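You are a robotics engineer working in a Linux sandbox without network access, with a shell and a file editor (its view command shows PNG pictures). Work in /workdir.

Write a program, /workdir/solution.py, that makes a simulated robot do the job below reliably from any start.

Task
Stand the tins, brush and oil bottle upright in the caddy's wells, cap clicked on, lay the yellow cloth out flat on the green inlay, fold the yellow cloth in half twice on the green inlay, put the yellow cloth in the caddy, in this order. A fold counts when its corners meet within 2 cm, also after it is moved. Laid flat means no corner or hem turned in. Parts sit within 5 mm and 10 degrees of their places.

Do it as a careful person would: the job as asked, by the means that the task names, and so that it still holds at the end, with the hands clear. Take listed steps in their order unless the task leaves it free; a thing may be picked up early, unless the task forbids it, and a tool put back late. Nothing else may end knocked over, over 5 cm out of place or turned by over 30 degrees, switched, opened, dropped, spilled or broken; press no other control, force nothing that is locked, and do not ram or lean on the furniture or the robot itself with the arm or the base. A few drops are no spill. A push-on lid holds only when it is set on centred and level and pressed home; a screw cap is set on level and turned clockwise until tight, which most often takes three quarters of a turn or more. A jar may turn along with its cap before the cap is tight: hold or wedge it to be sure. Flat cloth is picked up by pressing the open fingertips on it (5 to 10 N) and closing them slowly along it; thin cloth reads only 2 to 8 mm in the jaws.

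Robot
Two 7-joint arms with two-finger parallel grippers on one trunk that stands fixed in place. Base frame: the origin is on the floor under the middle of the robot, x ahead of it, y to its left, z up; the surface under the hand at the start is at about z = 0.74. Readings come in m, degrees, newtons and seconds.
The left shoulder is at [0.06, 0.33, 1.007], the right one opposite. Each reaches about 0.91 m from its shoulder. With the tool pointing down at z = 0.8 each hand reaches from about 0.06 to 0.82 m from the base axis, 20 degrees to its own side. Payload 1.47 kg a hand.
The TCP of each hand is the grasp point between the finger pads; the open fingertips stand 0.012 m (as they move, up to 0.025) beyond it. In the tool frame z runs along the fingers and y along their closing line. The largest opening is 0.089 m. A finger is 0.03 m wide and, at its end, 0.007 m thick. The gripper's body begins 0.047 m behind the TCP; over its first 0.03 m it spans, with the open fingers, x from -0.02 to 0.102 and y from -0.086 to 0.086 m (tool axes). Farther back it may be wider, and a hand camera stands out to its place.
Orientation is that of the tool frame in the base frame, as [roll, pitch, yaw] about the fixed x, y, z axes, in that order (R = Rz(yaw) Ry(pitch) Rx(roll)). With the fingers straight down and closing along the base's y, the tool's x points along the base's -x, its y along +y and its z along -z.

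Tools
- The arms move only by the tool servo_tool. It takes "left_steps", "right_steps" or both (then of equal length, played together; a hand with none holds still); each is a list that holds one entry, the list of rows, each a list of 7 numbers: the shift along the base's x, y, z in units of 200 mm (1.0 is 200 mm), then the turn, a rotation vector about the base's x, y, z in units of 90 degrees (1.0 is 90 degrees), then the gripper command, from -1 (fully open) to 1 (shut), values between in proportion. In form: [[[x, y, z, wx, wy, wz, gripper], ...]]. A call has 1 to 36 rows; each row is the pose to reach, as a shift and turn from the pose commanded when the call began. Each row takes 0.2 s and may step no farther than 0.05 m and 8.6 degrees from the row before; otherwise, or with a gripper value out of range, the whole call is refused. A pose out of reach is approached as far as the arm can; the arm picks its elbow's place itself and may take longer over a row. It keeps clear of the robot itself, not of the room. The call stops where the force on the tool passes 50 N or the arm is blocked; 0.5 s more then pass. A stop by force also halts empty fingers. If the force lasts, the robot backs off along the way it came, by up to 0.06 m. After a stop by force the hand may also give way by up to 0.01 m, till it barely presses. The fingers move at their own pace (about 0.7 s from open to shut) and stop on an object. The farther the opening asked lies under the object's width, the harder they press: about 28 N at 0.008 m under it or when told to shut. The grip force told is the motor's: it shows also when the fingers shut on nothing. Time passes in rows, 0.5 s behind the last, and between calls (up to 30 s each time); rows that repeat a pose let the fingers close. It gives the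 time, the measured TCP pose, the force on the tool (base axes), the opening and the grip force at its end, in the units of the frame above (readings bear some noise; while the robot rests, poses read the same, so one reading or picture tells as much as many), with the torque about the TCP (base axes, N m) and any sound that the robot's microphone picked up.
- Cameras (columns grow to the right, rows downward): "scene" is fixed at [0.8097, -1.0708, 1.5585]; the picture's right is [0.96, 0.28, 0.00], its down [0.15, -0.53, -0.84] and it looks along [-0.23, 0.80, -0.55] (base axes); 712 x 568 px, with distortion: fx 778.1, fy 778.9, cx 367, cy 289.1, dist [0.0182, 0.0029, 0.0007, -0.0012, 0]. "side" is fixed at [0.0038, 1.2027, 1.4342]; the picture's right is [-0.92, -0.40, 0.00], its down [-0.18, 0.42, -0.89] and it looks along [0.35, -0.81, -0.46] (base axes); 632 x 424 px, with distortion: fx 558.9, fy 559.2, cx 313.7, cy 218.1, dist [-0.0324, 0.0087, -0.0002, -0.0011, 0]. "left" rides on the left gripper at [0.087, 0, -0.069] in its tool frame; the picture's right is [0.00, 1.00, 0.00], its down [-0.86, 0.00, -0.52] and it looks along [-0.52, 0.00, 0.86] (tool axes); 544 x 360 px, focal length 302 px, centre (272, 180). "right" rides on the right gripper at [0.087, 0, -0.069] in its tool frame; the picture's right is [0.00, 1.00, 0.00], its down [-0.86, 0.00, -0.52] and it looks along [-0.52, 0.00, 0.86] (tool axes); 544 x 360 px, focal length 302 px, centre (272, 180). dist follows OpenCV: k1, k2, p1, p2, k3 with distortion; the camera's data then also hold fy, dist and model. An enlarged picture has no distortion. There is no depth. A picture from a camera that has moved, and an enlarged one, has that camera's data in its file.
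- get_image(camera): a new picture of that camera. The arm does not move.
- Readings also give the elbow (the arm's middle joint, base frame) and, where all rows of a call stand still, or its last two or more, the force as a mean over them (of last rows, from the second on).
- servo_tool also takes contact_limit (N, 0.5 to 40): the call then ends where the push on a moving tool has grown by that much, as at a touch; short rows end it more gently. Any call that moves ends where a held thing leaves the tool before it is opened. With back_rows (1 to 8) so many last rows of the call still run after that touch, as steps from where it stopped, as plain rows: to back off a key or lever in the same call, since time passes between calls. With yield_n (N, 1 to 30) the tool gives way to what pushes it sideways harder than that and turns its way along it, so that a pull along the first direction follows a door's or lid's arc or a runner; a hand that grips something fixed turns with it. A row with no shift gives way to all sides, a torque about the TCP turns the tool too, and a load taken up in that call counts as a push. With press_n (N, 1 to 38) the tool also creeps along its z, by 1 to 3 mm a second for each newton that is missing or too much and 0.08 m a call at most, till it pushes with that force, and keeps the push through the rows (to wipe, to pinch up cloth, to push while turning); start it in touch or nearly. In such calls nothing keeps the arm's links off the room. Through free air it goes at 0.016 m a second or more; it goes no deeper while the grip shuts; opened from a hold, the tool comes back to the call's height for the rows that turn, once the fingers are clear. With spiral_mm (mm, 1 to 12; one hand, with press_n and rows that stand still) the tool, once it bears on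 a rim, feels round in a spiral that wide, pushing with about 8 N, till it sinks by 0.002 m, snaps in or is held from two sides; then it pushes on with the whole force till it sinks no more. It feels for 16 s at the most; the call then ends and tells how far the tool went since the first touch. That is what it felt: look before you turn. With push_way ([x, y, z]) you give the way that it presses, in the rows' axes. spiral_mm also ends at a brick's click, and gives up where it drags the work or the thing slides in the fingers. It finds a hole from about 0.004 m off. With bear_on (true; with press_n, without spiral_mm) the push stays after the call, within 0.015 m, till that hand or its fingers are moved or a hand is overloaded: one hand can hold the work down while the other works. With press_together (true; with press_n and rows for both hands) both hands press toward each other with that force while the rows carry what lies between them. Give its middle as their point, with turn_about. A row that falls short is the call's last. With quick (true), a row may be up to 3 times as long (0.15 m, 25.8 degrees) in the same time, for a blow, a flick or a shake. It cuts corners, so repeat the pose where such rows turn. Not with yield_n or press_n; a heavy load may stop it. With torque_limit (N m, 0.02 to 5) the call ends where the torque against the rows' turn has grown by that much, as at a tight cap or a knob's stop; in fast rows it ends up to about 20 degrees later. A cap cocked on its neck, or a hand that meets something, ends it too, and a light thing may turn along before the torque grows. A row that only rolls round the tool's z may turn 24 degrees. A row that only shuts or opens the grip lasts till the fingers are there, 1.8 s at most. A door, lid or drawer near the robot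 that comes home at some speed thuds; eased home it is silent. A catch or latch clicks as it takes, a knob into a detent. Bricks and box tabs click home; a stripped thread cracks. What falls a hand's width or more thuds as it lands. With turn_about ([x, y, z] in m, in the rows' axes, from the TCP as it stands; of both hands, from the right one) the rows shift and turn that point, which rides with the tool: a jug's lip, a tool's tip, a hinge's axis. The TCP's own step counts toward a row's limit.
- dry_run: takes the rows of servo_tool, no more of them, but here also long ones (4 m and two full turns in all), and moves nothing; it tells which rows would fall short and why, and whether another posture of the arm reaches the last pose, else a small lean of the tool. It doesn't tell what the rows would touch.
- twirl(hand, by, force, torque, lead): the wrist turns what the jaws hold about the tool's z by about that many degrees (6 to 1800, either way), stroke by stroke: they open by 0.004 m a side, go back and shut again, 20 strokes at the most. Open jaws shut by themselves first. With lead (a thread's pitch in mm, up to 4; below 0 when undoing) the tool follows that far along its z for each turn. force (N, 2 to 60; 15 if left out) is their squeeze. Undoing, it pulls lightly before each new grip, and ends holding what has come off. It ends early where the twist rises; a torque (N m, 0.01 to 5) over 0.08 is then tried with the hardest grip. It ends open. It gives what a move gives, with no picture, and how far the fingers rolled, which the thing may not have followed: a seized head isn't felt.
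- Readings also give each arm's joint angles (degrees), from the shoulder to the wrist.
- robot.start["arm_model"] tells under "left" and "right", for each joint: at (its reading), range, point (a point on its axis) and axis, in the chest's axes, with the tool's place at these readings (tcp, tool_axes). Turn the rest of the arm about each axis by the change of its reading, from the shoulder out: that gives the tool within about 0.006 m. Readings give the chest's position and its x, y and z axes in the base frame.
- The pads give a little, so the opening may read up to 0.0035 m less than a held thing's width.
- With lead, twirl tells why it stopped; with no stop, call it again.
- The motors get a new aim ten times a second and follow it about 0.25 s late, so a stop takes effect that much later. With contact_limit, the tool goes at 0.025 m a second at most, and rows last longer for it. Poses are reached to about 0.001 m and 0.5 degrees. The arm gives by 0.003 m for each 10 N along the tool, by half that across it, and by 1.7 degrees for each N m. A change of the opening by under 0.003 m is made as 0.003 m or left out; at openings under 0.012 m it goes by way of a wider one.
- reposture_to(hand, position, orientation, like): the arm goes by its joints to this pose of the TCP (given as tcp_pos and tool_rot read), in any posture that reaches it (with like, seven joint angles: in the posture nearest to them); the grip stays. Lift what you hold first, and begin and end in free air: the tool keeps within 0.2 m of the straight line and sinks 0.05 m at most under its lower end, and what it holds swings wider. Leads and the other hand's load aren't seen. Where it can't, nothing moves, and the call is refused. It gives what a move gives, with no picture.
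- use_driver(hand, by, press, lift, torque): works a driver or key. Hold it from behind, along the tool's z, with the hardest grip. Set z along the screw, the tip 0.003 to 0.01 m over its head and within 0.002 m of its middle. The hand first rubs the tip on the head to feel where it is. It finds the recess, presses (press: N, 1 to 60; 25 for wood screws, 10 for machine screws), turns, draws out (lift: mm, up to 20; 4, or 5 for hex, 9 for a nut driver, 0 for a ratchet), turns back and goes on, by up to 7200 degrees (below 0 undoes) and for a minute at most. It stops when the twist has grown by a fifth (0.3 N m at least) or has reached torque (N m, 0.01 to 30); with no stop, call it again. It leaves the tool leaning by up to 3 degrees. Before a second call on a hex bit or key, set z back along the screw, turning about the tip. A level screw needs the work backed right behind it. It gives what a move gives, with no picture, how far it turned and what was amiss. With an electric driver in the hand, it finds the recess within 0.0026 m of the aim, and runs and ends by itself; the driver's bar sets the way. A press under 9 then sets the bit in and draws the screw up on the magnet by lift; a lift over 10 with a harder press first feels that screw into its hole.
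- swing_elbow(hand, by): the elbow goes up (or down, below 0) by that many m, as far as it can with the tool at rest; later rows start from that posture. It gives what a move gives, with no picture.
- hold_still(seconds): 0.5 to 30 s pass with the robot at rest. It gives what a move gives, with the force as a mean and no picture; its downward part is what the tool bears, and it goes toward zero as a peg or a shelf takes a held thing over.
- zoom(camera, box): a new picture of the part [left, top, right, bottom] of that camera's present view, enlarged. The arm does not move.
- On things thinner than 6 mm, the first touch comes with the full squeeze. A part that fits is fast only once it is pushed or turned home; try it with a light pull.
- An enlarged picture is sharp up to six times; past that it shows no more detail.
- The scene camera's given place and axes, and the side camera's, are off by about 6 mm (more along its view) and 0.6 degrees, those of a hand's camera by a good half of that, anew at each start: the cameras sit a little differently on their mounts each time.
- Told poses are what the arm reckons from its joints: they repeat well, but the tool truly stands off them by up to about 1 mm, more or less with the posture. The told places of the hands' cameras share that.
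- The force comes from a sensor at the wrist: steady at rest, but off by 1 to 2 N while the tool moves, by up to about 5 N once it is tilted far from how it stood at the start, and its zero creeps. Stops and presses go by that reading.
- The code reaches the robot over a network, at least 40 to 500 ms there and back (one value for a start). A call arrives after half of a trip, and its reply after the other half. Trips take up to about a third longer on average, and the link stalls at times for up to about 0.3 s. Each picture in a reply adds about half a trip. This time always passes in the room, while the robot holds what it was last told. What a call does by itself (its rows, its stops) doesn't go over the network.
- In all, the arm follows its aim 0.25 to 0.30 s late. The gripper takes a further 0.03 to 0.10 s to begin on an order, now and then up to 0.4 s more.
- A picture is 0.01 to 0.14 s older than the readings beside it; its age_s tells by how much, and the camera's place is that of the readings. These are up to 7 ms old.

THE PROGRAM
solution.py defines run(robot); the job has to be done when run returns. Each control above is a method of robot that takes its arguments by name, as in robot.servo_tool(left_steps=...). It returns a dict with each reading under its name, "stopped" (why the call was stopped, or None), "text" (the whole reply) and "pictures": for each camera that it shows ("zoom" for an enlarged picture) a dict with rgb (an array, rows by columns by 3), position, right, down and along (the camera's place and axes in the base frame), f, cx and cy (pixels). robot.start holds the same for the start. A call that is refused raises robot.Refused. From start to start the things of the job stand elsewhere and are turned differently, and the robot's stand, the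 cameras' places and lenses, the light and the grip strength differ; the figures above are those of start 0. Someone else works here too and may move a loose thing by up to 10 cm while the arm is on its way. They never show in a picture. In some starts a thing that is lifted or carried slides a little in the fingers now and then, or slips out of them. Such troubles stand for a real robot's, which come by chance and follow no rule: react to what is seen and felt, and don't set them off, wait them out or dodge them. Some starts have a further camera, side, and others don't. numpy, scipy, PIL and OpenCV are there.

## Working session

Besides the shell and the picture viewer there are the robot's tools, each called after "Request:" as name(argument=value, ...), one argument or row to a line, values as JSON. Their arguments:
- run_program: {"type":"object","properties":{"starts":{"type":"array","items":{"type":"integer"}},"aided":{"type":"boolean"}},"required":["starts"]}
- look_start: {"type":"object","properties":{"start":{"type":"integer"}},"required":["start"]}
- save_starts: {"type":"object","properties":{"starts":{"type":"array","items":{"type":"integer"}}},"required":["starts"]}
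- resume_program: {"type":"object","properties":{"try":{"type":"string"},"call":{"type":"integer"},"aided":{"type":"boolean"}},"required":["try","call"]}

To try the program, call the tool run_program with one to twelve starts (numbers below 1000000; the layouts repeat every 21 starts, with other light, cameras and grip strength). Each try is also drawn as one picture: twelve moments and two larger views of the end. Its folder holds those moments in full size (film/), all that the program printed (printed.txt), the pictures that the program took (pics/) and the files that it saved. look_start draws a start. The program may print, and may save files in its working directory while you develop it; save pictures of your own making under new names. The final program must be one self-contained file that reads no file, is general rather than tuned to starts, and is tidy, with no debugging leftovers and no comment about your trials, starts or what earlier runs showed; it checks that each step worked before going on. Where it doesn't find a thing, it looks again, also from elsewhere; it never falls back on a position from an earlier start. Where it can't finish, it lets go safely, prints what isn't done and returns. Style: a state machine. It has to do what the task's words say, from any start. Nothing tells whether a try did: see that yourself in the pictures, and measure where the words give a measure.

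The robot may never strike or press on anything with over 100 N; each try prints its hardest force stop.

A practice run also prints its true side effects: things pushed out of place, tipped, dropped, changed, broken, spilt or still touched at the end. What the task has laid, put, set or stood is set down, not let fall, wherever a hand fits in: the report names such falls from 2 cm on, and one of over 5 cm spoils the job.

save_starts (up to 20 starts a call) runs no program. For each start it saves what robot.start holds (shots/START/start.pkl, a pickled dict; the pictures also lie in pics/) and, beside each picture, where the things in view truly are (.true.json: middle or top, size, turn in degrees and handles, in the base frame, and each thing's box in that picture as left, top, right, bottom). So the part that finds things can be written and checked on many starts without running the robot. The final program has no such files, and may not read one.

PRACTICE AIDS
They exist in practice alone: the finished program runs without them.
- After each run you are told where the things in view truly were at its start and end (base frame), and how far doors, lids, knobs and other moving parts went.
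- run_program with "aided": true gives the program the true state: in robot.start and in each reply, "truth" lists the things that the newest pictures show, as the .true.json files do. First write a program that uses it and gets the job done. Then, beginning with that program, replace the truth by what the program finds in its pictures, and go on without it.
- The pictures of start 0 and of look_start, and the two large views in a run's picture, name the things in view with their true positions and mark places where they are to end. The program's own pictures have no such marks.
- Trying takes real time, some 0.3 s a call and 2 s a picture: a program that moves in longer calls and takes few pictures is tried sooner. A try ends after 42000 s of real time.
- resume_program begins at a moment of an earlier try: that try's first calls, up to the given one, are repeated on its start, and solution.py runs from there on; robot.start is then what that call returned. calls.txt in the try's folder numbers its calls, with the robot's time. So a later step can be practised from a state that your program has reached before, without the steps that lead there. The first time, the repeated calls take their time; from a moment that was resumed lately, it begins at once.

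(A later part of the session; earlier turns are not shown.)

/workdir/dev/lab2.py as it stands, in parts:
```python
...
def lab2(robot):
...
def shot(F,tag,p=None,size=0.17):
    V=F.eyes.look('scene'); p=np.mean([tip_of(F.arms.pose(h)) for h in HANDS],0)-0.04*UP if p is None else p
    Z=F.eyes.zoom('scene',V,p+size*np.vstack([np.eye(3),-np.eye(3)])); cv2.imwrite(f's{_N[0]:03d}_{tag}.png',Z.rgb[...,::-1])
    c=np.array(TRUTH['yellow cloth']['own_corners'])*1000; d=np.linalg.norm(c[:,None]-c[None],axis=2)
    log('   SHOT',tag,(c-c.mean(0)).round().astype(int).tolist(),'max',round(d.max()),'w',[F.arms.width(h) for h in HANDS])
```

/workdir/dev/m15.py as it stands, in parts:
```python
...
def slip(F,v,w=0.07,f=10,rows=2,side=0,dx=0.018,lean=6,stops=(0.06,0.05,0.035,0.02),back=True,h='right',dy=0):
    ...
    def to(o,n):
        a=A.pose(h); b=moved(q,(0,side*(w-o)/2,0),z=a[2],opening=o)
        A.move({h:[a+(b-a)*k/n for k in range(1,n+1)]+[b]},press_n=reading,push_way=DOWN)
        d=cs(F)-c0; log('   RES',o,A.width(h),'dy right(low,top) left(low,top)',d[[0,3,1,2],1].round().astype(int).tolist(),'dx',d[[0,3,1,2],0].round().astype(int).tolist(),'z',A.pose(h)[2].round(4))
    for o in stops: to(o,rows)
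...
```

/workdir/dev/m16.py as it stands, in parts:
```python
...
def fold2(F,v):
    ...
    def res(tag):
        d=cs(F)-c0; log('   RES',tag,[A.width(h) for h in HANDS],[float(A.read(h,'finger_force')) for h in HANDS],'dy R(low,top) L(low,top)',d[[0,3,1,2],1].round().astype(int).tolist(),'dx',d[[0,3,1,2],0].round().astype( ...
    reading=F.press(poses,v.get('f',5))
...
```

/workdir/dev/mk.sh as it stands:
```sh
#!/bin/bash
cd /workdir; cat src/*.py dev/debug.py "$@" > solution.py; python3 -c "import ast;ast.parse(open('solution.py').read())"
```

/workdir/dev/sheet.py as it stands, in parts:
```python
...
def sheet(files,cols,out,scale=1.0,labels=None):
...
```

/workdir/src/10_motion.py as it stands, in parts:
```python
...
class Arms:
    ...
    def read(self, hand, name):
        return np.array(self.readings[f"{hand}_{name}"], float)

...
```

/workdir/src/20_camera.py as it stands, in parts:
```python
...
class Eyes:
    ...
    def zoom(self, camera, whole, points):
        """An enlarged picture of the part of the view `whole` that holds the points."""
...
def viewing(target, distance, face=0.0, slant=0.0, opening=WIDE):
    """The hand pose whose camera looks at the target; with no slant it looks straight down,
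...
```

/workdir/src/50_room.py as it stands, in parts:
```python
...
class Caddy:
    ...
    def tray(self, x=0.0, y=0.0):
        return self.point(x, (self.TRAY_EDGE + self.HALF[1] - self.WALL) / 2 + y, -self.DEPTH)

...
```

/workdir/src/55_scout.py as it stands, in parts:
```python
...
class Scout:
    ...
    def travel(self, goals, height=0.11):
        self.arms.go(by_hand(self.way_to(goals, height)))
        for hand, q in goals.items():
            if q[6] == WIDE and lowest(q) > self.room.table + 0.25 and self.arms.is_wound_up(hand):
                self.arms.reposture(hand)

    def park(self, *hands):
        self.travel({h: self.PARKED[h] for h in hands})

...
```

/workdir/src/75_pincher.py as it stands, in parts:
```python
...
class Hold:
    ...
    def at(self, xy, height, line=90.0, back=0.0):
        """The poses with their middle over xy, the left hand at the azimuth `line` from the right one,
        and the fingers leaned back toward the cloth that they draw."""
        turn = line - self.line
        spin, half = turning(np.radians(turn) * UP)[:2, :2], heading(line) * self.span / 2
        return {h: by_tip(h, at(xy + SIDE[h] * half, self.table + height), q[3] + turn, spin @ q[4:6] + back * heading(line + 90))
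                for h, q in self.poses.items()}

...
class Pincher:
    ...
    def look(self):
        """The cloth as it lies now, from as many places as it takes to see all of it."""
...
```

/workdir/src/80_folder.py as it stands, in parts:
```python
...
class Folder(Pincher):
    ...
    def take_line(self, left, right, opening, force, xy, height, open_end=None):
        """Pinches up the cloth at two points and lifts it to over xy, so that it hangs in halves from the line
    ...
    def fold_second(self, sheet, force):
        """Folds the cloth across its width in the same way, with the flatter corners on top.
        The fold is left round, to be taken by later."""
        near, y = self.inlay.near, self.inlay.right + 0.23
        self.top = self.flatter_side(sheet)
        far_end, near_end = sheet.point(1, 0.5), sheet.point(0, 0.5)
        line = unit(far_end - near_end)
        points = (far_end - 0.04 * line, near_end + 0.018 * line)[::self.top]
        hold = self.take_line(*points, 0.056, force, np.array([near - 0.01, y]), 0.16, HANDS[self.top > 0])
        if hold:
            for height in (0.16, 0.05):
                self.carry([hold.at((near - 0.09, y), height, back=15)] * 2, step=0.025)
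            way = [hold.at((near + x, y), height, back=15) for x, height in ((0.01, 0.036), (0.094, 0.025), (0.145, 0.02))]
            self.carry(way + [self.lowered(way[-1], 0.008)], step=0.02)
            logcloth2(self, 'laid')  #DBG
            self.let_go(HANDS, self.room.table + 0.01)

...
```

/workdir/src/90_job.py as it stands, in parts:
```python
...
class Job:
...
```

```bash
cd /workdir && for d in runs/06[678]* runs/07[67]*; do echo "## $d"; grep -h "RES\|^TRY" $d/log.txt | cut -c1-150 | sed 's/dy right(low,top) left(low,top)//; s/dy R(low,top) L(low,top)//'; done 2>/dev/null | head -110; cat dev/m22.py | cut -c1-200
```

```text
## runs/066_start7
TRY {'w': 0.07, 'f': 10, 'rows': 2, 'side': 0, 'dx': 0.018, 'lean': 6}
   RES 0.06 0.0588  [9, 8, -4, -4] dx [-3, -3, -1, -1] z 0.7648
   RES 0.05 0.0491  [14, 13, -7, -7] dx [-6, -5, -3, -2] z 0.7665
   RES 0.035 0.0331  [22, 21, -18, -18] dx [-10, -9, -8, -7] z 0.7682
   RES 0.02 0.0189  [29, 29, -27, -27] dx [-14, -13, -13, -12] z 0.7687
   RES 0.07 0.068  [4, 3, 0, 0] dx [-3, -3, -1, 0] z 0.7624
TRY {'w': 0.07, 'f': 10, 'rows': 8, 'side': 0, 'dx': 0.018, 'lean': 6}
   RES 0.06 0.0608  [6, 8, -1, -3] dx [-4, -6, 0, -2] z 0.7645
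   RES 0.05 0.0491  [11, 14, -8, -10] dx [-7, -8, -4, -5] z 0.7665
   RES 0.035 0.0341  [20, 22, -16, -19] dx [-11, -11, -7, -9] z 0.7682
   RES 0.02 0.0189  [29, 32, -28, -30] dx [-16, -16, -13, -15] z 0.7687
   RES 0.07 0.0712  [2, 4, -1, -3] dx [-3, -4, -2, -5] z 0.7618
TRY {'w': 0.07, 'f': 5, 'rows': 2, 'side': 0, 'dx': 0.018, 'lean': 6}
   RES 0.06 0.0595  [5, 5, -3, -3] dx [-2, -2, -2, -1] z 0.765
   RES 0.05 0.0497  [10, 10, -8, -8] dx [-4, -4, -4, -4] z 0.7667
   RES 0.035 0.0345  [18, 19, -17, -17] dx [-8, -8, -8, -8] z 0.7685
   RES 0.02 0.0192  [25, 26, -28, -26] dx [-12, -11, -13, -12] z 0.7691
   RES 0.07 0.0699  [0, 0, 0, 2] dx [0, 0, -2, -1] z 0.7628
TRY {'w': 0.07, 'f': 10, 'rows': 2, 'side': 1, 'dx': 0.018, 'lean': 6}
   RES 0.06 0.0605  [11, 11, 0, -1] dx [-4, -4, 1, 0] z 0.7645
   RES 0.05 0.0497  [23, 24, 1, 0] dx [-9, -8, 2, 1] z 0.7666
   RES 0.035 0.0341  [40, 42, 1, 0] dx [-17, -15, 1, 1] z 0.7682
   RES 0.02 0.0196  [57, 60, 1, 0] dx [-26, -23, 0, 0] z 0.7686
   RES 0.07 0.0712  [5, 6, 5, 3] dx [-3, -3, 0, -1] z 0.7616
TRY {'w': 0.07, 'f': 16, 'rows': 2, 'side': 0, 'dx': 0.018, 'lean': 6}
   RES 0.06 0.0624  [23, 24, -19, -19] dx [-10, -9, -8, -8] z 0.7593
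   RES 0.05 0.0556  [40, 43, -34, -33] dx [-19, -17, -16, -14] z 0.7541
   RES 0.035 0.0445  [48, 50, -35, -34] dx [-24, -22, -17, -13] z 0.7592
   RES 0.02 0.0227  [49, 50, -36, -35] dx [-25, -22, -17, -15] z 0.7662
   RES 0.07 0.0768  [49, 50, -44, -42] dx [-29, -26, -26, -23] z 0.7278
## runs/067_start7
TRY [[0.0, -18.0, -0.0], [0.0, 12.0, 0.0]]
   RES 20 [0.0192, 0.0189] [0.9, 0.4]  [28, 28, -24, -24] dx [-2, -2, 1, 1]
   RES 0.012 [0.012, 0.0112] [1.7, 0.7]  [31, 31, -27, -27] dx [-2, -1, 2, 2]
   RES 0 [0.0056, 0.006] [4.0, 3.0]  [32, 32, -28, -28] dx [-1, -1, 3, 1]
   RES regrip [0.0036, 0.004] [26.2, 27.4]  [32, 32, -28, -29] dx [-1, 0, 2, 2]
   RES lift [0.0036, 0.004] [26.1, 27.8]  [37, 36, -34, -35] dx [-1, -1, 1, 1]
## runs/068_start7
TRY [[0.0, -18.0, -0.0], [0.0, 12.0, 0.0]]
   RES 20 [0.0196, 0.0196] [0.2, 0.3]  [16, 16, -14, -13] dx [-1, -1, 2, 2]
   RES 0.012 [0.0116, 0.012] [2.1, 2.4]  [19, 19, -14, -14] dx [-1, -1, 2, 3]
   RES 0 [0.0032, 0.0081] [28.2, 6.3]  [19, 19, -14, -14] dx [-1, -1, 3, 4]
   RES regrip [0.0032, 0.0081] [28.1, 5.5]  [19, 19, -14, -14] dx [-1, -1, 3, 4]
   RES regrip [0.0032, 0.0081] [28.2, 6.4]  [19, 19, -14, -14] dx [-1, -1, 3, 4]
   RES regrip [0.0032, 0.0081] [28.0, 5.7]  [19, 19, -14, -14] dx [-1, -1, 3, 4]
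   RES lift [0.0032, 0.004] [28.2, 28.0]  [32, 32, -18, -19] dx [-6, -5, 2, 2]
## runs/076_start7
   RES ('close', 8) [10.8, 11.6] [25, 26] dy [21, 23, -18, -18] dx [1, 1, 2, 2]
   RES open [56.0, 56.0] [0, 0] dy [1, 3, -1, -1] dx [-1, 0, 3, 3]
   RES ('re', 0.003) [3.2, 8.1] [27, 3] dy [20, 29, -18, -24] dx [2, 2, 3, 2]
   RES open [56.8, 56.0] [1, 1] dy [6, 13, 3, -2] dx [6, 7, -1, -2]
   RES ('re', 0.006) [10.4, 4.0] [27, 28] dy [26, 33, -13, -26] dx [5, 6, 3, -2]
   RES open [55.6, 55.6] [0, 1] dy [9, 16, 9, -5] dx [5, 6, 4, -1]
   RES ('re', -0.003) [8.8, 10.8] [27, 26] dy [27, 25, -10, -24] dx [7, 12, 8, 4]
   RES open [56.4, 56.0] [1, 1] dy [10, 7, 8, -6] dx [6, 11, 5, -1]
   RES ('re', -0.006) [9.6, 11.2] [28, 25] dy [26, 23, -13, -27] dx [8, 14, 6, 1]
   RES open [55.6, 55.6] [0, 0] dy [9, 5, 6, -7] dx [6, 12, 6, 1]
   RES ('re', 0) [7.5, 4.0] [3, 25] dy [34, 30, -13, -28] dx [5, 11, 14, 6]
## runs/077_start7
   RES 0.086 0 [] [4.0, 9.6] [28, 27] dy [35, 37, -35, -35] before: dy [1, 0, 0, 1] dx [0, 0, 1, 1]
   RES 0.086 -0.003 [] [4.4, 4.8] [28, 28] dy [37, 47, -38, -40] before: dy [11, 11, -9, -8] dx [1, 3, 3, 3]
   RES 0.049 0 [] [11.2, 6.0] [28, 5] dy [18, 19, -21, -21] before: dy [20, 28, -16, -18] dx [1, 2, 4, 5]
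   RES 0.049 -0.003 [] [7.2, 10.8] [4, 28] dy [15, 15, -16, -17] before: dy [16, 25, -15, -18] dx [2, 3, 5, 8]
   RES 0.064 0 [] [7.2, 6.0] [6, 22] dy [26, 29, -25, -26] before: dy [12, 21, -14, -18] dx [4, 5, 6, 9]
   RES 0.064 -0.003 [] [4.0, 4.4] [21, 28] dy [37, 37, -31, -30] before: dy [9, 18, -12, -18] dx [5, 6, 13, 16]
   RES 0.075 0 [] [4.0, 7.2] [28, 19] dy [29, 30, -26, -25] before: dy [19, 28, -19, -24] dx [2, 5, 14, 18]
   RES 0.075 -0.003 [] [4.0, 4.8] [28, 28] dy [27, 29, -29, -44] before: dy [22, 30, -15, -21] dx [3, 6, 17, 21]
   RES 0.056 0 [20] [8.5, 10.0] [8, 23] dy [24, 25, -20, -16] before: dy [22, 30, -12, -32] dx [9, 10, 20, 17]
   RES 0.056 -0.003 [20] [10.8, 8.1] [28, 27] dy [29, 29, -26, -29] before: dy [23, 32, -10, -26] dx [6, 8, 24, 19]
   RES 0.04 0 [] [10.0, 12.0] [26, 27] dy [10, 11, -8, -9] before: dy [28, 38, -10, -26] dx [2, 4, 32, 22]
   RES 0.04 -0.003 [] [5.2, 4.4] [6, 28] dy [18, 18, -18, -20] before: dy [23, 34, -5, -21] dx [0, 2, 34, 24]
def run(robot):
    v,J,A,F=lab2(robot); near,y=F.inlay.near,F.inlay.right+0.23
    F.scout.park('left'); first=True; c0=cs(F)
    for w,aim,*more in v['trials']:
        mid,line=true_sheet(F); way=azimuth(across(line))+(more[0] if more else 0); off=aim*across(line)
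        pinches={'left':Pinch(mid+off+0.166*line,way,w),'right':Pinch(mid+off+0.016*line,way,w)}
        xy=np.array([near-0.01,y])
        for _,hold in F.holds_for(pinches,xy,0.16):
            if first:
                if F.approach(hold.poses,hold.lifting(xy,0.16)): break
            elif all(abs(hold.poses[h][3]-A.pose(h)[3])<60 for h in HANDS): break
        first=False; poses=hold.poses; reading=F.press(poses,v.get('f',4.5)); P=dict(press_n=reading,push_way=DOWN)
        def to(o,n,**k):
            A.move({h:[moved(A.pose(h),opening=A.opening[h]+(o-A.opening[h])*k/n) for k in (*range(1,n+1),n,n)] for h in HANDS},**k)
        c1=cs(F); to(0,8,**P); d=cs(F)-c1
        log('   RES',w,aim,more,[round(1000*A.width(h),1) for h in HANDS],[round(float(A.read(h,'finger_force'))) for h in HANDS],'dy',d[[0,3,1,2],1].round().astype(int).tolist(),'before: dy',(c1-c0)[
        to(w,5,**P); A.move({h:[moved(A.pose(h),0.02*UP)] for h in HANDS})
```

```bash
cd /workdir && echo "dict(run='079_start9',call=110,order=[2,1,0,3],trials=[dict(w=0.072,steps=(0.04,0.026,0.02,0.015,0.01,0.0)),dict(w=0.072,dy=0.003,steps=(0.04,0.026,0.02,0.015,0.01,0.0))])" > dev/jobs.txt; : > dev/variant.txt; dev/mk.sh dev/lab2.py dev/m24.py
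```

```text
(no output)
```

Request:
resume_program(
  try="079_start9",
  call=110,
  aided=true,
)

```text
start 9: the program ran to its end; ended at 337 s after 92 calls; force stops 0; side effects: none; picture: runs/082_start9/film.png
truly, at the start (base frame, m): polish tin middle [0.358, -0.185, 0.762], turned -168.0 degrees; wax tin middle [0.33, -0.364, 0.762], turned 113.0 degrees; oil bottle middle [0.333, -0.301, 0.782], turned 73.0 degrees; dusting brush middle [0.463, -0.07, 0.748], turned 13.0 degrees; black bottle cap middle [0.326, -0.44, 0.749], turned 136.0 degrees; yellow cloth middle [0.486, 0.041, 0.757], its own corners [[0.405, 0.061, 0.741], [0.372, 0.008, 0.762], [0.581, -0.027, 0.741], [0.606, 0.154, 0.742]], 31% lying open; green inlay top [0.588, 0.227, 0.74], turned -90.0 degrees; caddy top [0.548, -0.238, 0.745], turned -90.0 degrees; caddy middle [0.548, -0.27, 0.753], turned -90.0 degrees
truly, at the end (base frame, m): polish tin middle [0.358, -0.185, 0.762], turned -168.0 degrees; wax tin middle [0.33, -0.364, 0.762], turned 113.0 degrees; oil bottle middle [0.333, -0.301, 0.782], turned 73.0 degrees; dusting brush middle [0.546, -0.433, 0.748], turned -88.0 degrees; black bottle cap middle [0.326, -0.44, 0.749], turned 136.0 degrees; yellow cloth middle [0.428, 0.07, 0.743], its own corners [[0.317, 0.207, 0.741], [0.333, -0.07, 0.742], [0.338, -0.085, 0.741], [0.324, 0.205, 0.741]], 50% lying open; green inlay top [0.588, 0.227, 0.74], turned -90.0 degrees; caddy top [0.548, -0.238, 0.745], turned -90.0 degrees; blue t-shirt middle [0.495, 0.382, 0.762], its own corners (two of the hem, then the upper outer ends) [[0.444, 0.359, 0.743], [0.499, 0.388, 0.742], [0.527, 0.32, 0.741], [0.451, 0.497, 0.741]], the middle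 of its top edge [0.54, 0.417, 0.742], 22% lying open; caddy middle [0.548, -0.27, 0.753], turned -90.0 degrees
```

```bash
cd /workdir && grep RES runs/082_start9/log.txt
```

```text
RES {'w': 0.072, 'steps': (0.04, 0.026, 0.02, 0.015, 0.01, 0.0)} [[7.0, -151.0, 0.0], [3.0, -144.0, 0.0], [1.0, 148.0, 0.0], [6.0, 145.0, 0.0]]
RES   press w71.1 g1 [0, 1, 0, 1]
RES   40 w38.4 g0 [21, 22, 15, 15]
RES   26 w24.0 g1 [28, 30, 24, 24]
RES   20 w19.5 g1 [29, 32, 26, 26]
RES   15 w14.1 g1 [31, 36, 29, 29]
RES   10 w9.6 g1 [30, 36, 32, 31]
RES   0 w4.8 g3 [30, 36, 36, 34]
RES   lift w3.9 g24 [25, 37, 43, 40]
RES   open w77.7 g0 [-2, 9, 9, 8]
RES {'w': 0.072, 'dy': 0.003, 'steps': (0.04, 0.026, 0.02, 0.015, 0.01, 0.0)} [[8.0, -150.0, 0.0], [2.0, -132.0, 0.0], [-4.0, 142.0, 0.0], [2.0, 140.0, 0.0]]
RES   press w72.3 g1 [0, -1, 0, 0]
RES   40 w39.6 g0 [19, 18, 14, 13]
RES   26 w24.3 g1 [29, 27, 23, 22]
RES   20 w19.5 g1 [29, 28, 23, 23]
RES   15 w14.7 g2 [30, 28, 24, 24]
RES   10 w9.6 g1 [29, 27, 24, 24]
RES   0 w4.8 g3 [27, 22, 27, 26]
RES   lift w3.9 g24 [25, 22, 34, 33]
RES   open w77.7 g0 [-4, -7, 4, 4]
```

View /workdir/runs/082_start9/pinch0.png

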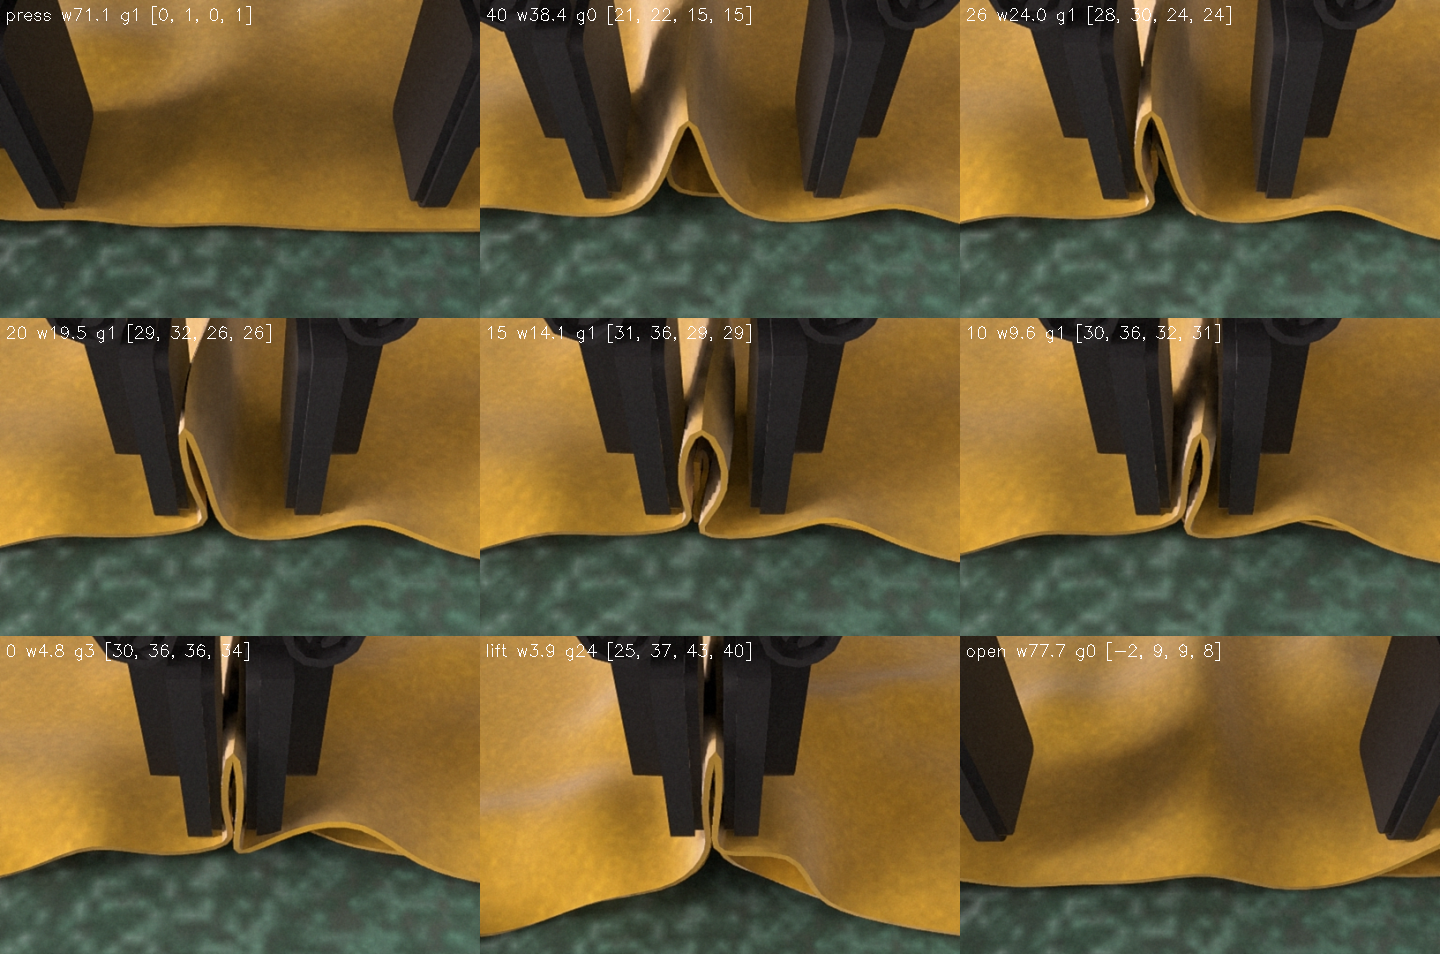

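```bash
cd /workdir && python3 - <<'EOF'
s=open('src/80_folder.py').read()
s=s.replace("hold = self.take_line(*points, 0.056, force,","hold = self.take_line(*points, 0.072, force,")
open('src/80_folder.py','w').write(s)
EOF
cat > dev/m26.py <<'EOF'
def edge_on(F,tag,p,face=-90,dist=0.2,slant=58,size=0.075):
    F.scout.park('left'); F.scout.travel({'right':viewing(p,dist,face,slant)},0.04); v=F.eyes.look('right')
    z=F.eyes.zoom('right',v,np.array([p+(a,b,c) for a in (-size,size) for b in (-size,size) for c in (-0.005,0.025)]))
    im=np.ascontiguousarray(z.rgb[::-1,::-1,::-1]); cv2.imwrite(tag+'.png',cv2.resize(im,(900,int(900*im.shape[0]/im.shape[1]))))
class Lab3(Job):
    def get_ready(self): return self.look_at_cloth
    def press_cloth(self):
        shot(self.folder,'folded',at(self.sheet.middle,0.745),0.11); return Job.press_cloth(self)
    def stow_cloth(self):
        shot(self.folder,'pressed',at(self.sheet.middle,0.745),0.11); return Job.stow_cloth(self)
    def judge_cloth(self):
        shot(self.folder,'rejected',at(self.sheet.middle,0.745),0.11); return None
    def check_cloth(self):
        Job.check_cloth(self); shot(self.folder,'tray',self.room.caddy.tray(),0.11); return None
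def run(robot):
    v,J,A,F=lab2(robot); J.__class__=Lab3; J.folds=1; J.MISFIT={1:0.03,2:0.05}; J.run()
EOF
echo "dict(run='079_start9',call=110)" > dev/jobs.txt; : > dev/variant.txt; dev/mk.sh dev/lab2.py dev/m26.py
```

```text
(no output)
```

Request:
resume_program(
  try="079_start9",
  call=110,
  aided=true,
)

```text
start 9: the program ran to its end; ended at 347 s after 77 calls; force stops 0; side effects: none; picture: runs/083_start9/film.png
truly, at the start (base frame, m): polish tin middle [0.358, -0.185, 0.762], turned -168.0 degrees; wax tin middle [0.33, -0.364, 0.762], turned 113.0 degrees; oil bottle middle [0.333, -0.301, 0.782], turned 73.0 degrees; dusting brush middle [0.463, -0.07, 0.748], turned 13.0 degrees; black bottle cap middle [0.326, -0.44, 0.749], turned 136.0 degrees; yellow cloth middle [0.486, 0.041, 0.757], its own corners [[0.405, 0.061, 0.741], [0.372, 0.008, 0.762], [0.581, -0.027, 0.741], [0.606, 0.154, 0.742]], 31% lying open; green inlay top [0.588, 0.227, 0.74], turned -90.0 degrees; caddy top [0.548, -0.238, 0.745], turned -90.0 degrees; caddy middle [0.548, -0.27, 0.753], turned -90.0 degrees
truly, at the end (base frame, m): polish tin middle [0.358, -0.185, 0.762], turned -168.0 degrees; wax tin middle [0.33, -0.364, 0.762], turned 113.0 degrees; oil bottle middle [0.333, -0.301, 0.782], turned 73.0 degrees; dusting brush middle [0.546, -0.433, 0.748], turned -88.0 degrees; black bottle cap middle [0.326, -0.44, 0.749], turned 136.0 degrees; yellow cloth middle [0.535, -0.252, 0.751], its own corners [[0.632, -0.167, 0.746], [0.617, -0.174, 0.752], [0.594, -0.154, 0.746], [0.626, -0.168, 0.748]], 25% lying open; green inlay top [0.588, 0.227, 0.74], turned -90.0 degrees; caddy top [0.548, -0.238, 0.745], turned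 -90.0 degrees; caddy middle [0.548, -0.27, 0.753], turned -90.0 degrees; blue t-shirt middle [0.495, 0.382, 0.762], its own corners (two of the hem, then the upper outer ends) [[0.444, 0.359, 0.743], [0.499, 0.388, 0.742], [0.527, 0.32, 0.741], [0.451, 0.497, 0.741]], the middle of its top edge [0.54, 0.417, 0.742], 22% lying open
```

```bash
cd /workdir; ls; ls runs | tail -5; wc -l src/*.py; grep -h "SHOT\|NIP\|SLACK\|pinched\|laid\|SHEET" runs/083_start9/log.txt | tail -50
```

```text
dev
pics
runs
shots
solution.py
src
start0
079_start9
080_start9
081_start9
082_start9
083_start9
   334 src/10_motion.py
   209 src/20_camera.py
    80 src/30_edges.py
   158 src/40_shapes.py
   151 src/50_room.py
   115 src/55_scout.py
   116 src/60_grips.py
   252 src/65_stower.py
   187 src/70_cloth.py
   252 src/75_pincher.py
   325 src/80_folder.py
   210 src/90_job.py
  2389 total
   SHEET k0 area 0.510 L [208, 206] W [300, 298] short  over [-22, -49, -70] | open 0.5 c [[25, 349, 0], [27, 57, 0], [31, 50, 0], [30, 346, 0]] pairs [6, 8, 292, 296, 299, 289]
   NIP 4.5 [0.0039, 0.0039]
    pinched [[22, 315, 1], [30, 83, 1], [37, 70, 0], [29, 315, 0]] tips [[42, 201, 16], [182, 200, 19]]
    laid [[41, 322, 0], [29, 314, 0], [1, 290, 0], [37, 315, 0]] tips [[148, 301, 11], [145, 159, 13]]
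   SHEET k3 area 0.263 L [141, 173] W [204, 209] short  over [-3, -109, -100] | open 0.27 c [[41, 322, 0], [29, 314, 1], [1, 290, 0], [37, 315, 0]] pairs [8, 37, 14, 44, 51, 8]
   SHOT folded [[14, 12, 0], [2, 4, 1], [-26, -20, 0], [10, 5, 0]] max 51 w [0.0888, 0.0888]
   SHEET k4 area 0.261 L [140, 173] W [205, 208] short  over [-3, -109, -100] | open 0.27 c [[41, 322, 0], [29, 315, 1], [1, 290, 0], [36, 315, 0]] pairs [9, 38, 14, 43, 51, 7]
   SHOT pressed [[14, 12, 0], [2, 4, 1], [-26, -20, 0], [9, 4, 0]] max 51 w [0.0888, 0.0888]
   NIP 5.0 [0.0033]
    laid [[18, 292, 0], [13, 283, 2], [-10, 255, 0], [15, 285, 0]] tips [[54, 508, 327], [135, 217, 13]]
    laid [[325, -37, 5], [311, -45, 11], [287, -25, 5], [320, -39, 7]] tips [[54, 509, 327], [242, -170, 17]]
   SHEET k5 area 0.256 L [219, 204] W [143, 154] short  over [-113, 214, -450] | open 0.25 c [[325, -38, 5], [310, -45, 11], [287, -25, 5], [319, -39, 7]] pairs [6, 31, 18, 35, 40, 12]
   SHOT tray [[15, -1, -2], [0, -8, 4], [-23, 12, -2], [9, -2, 0]] max 40 w [0.0888, 0.0888]
```

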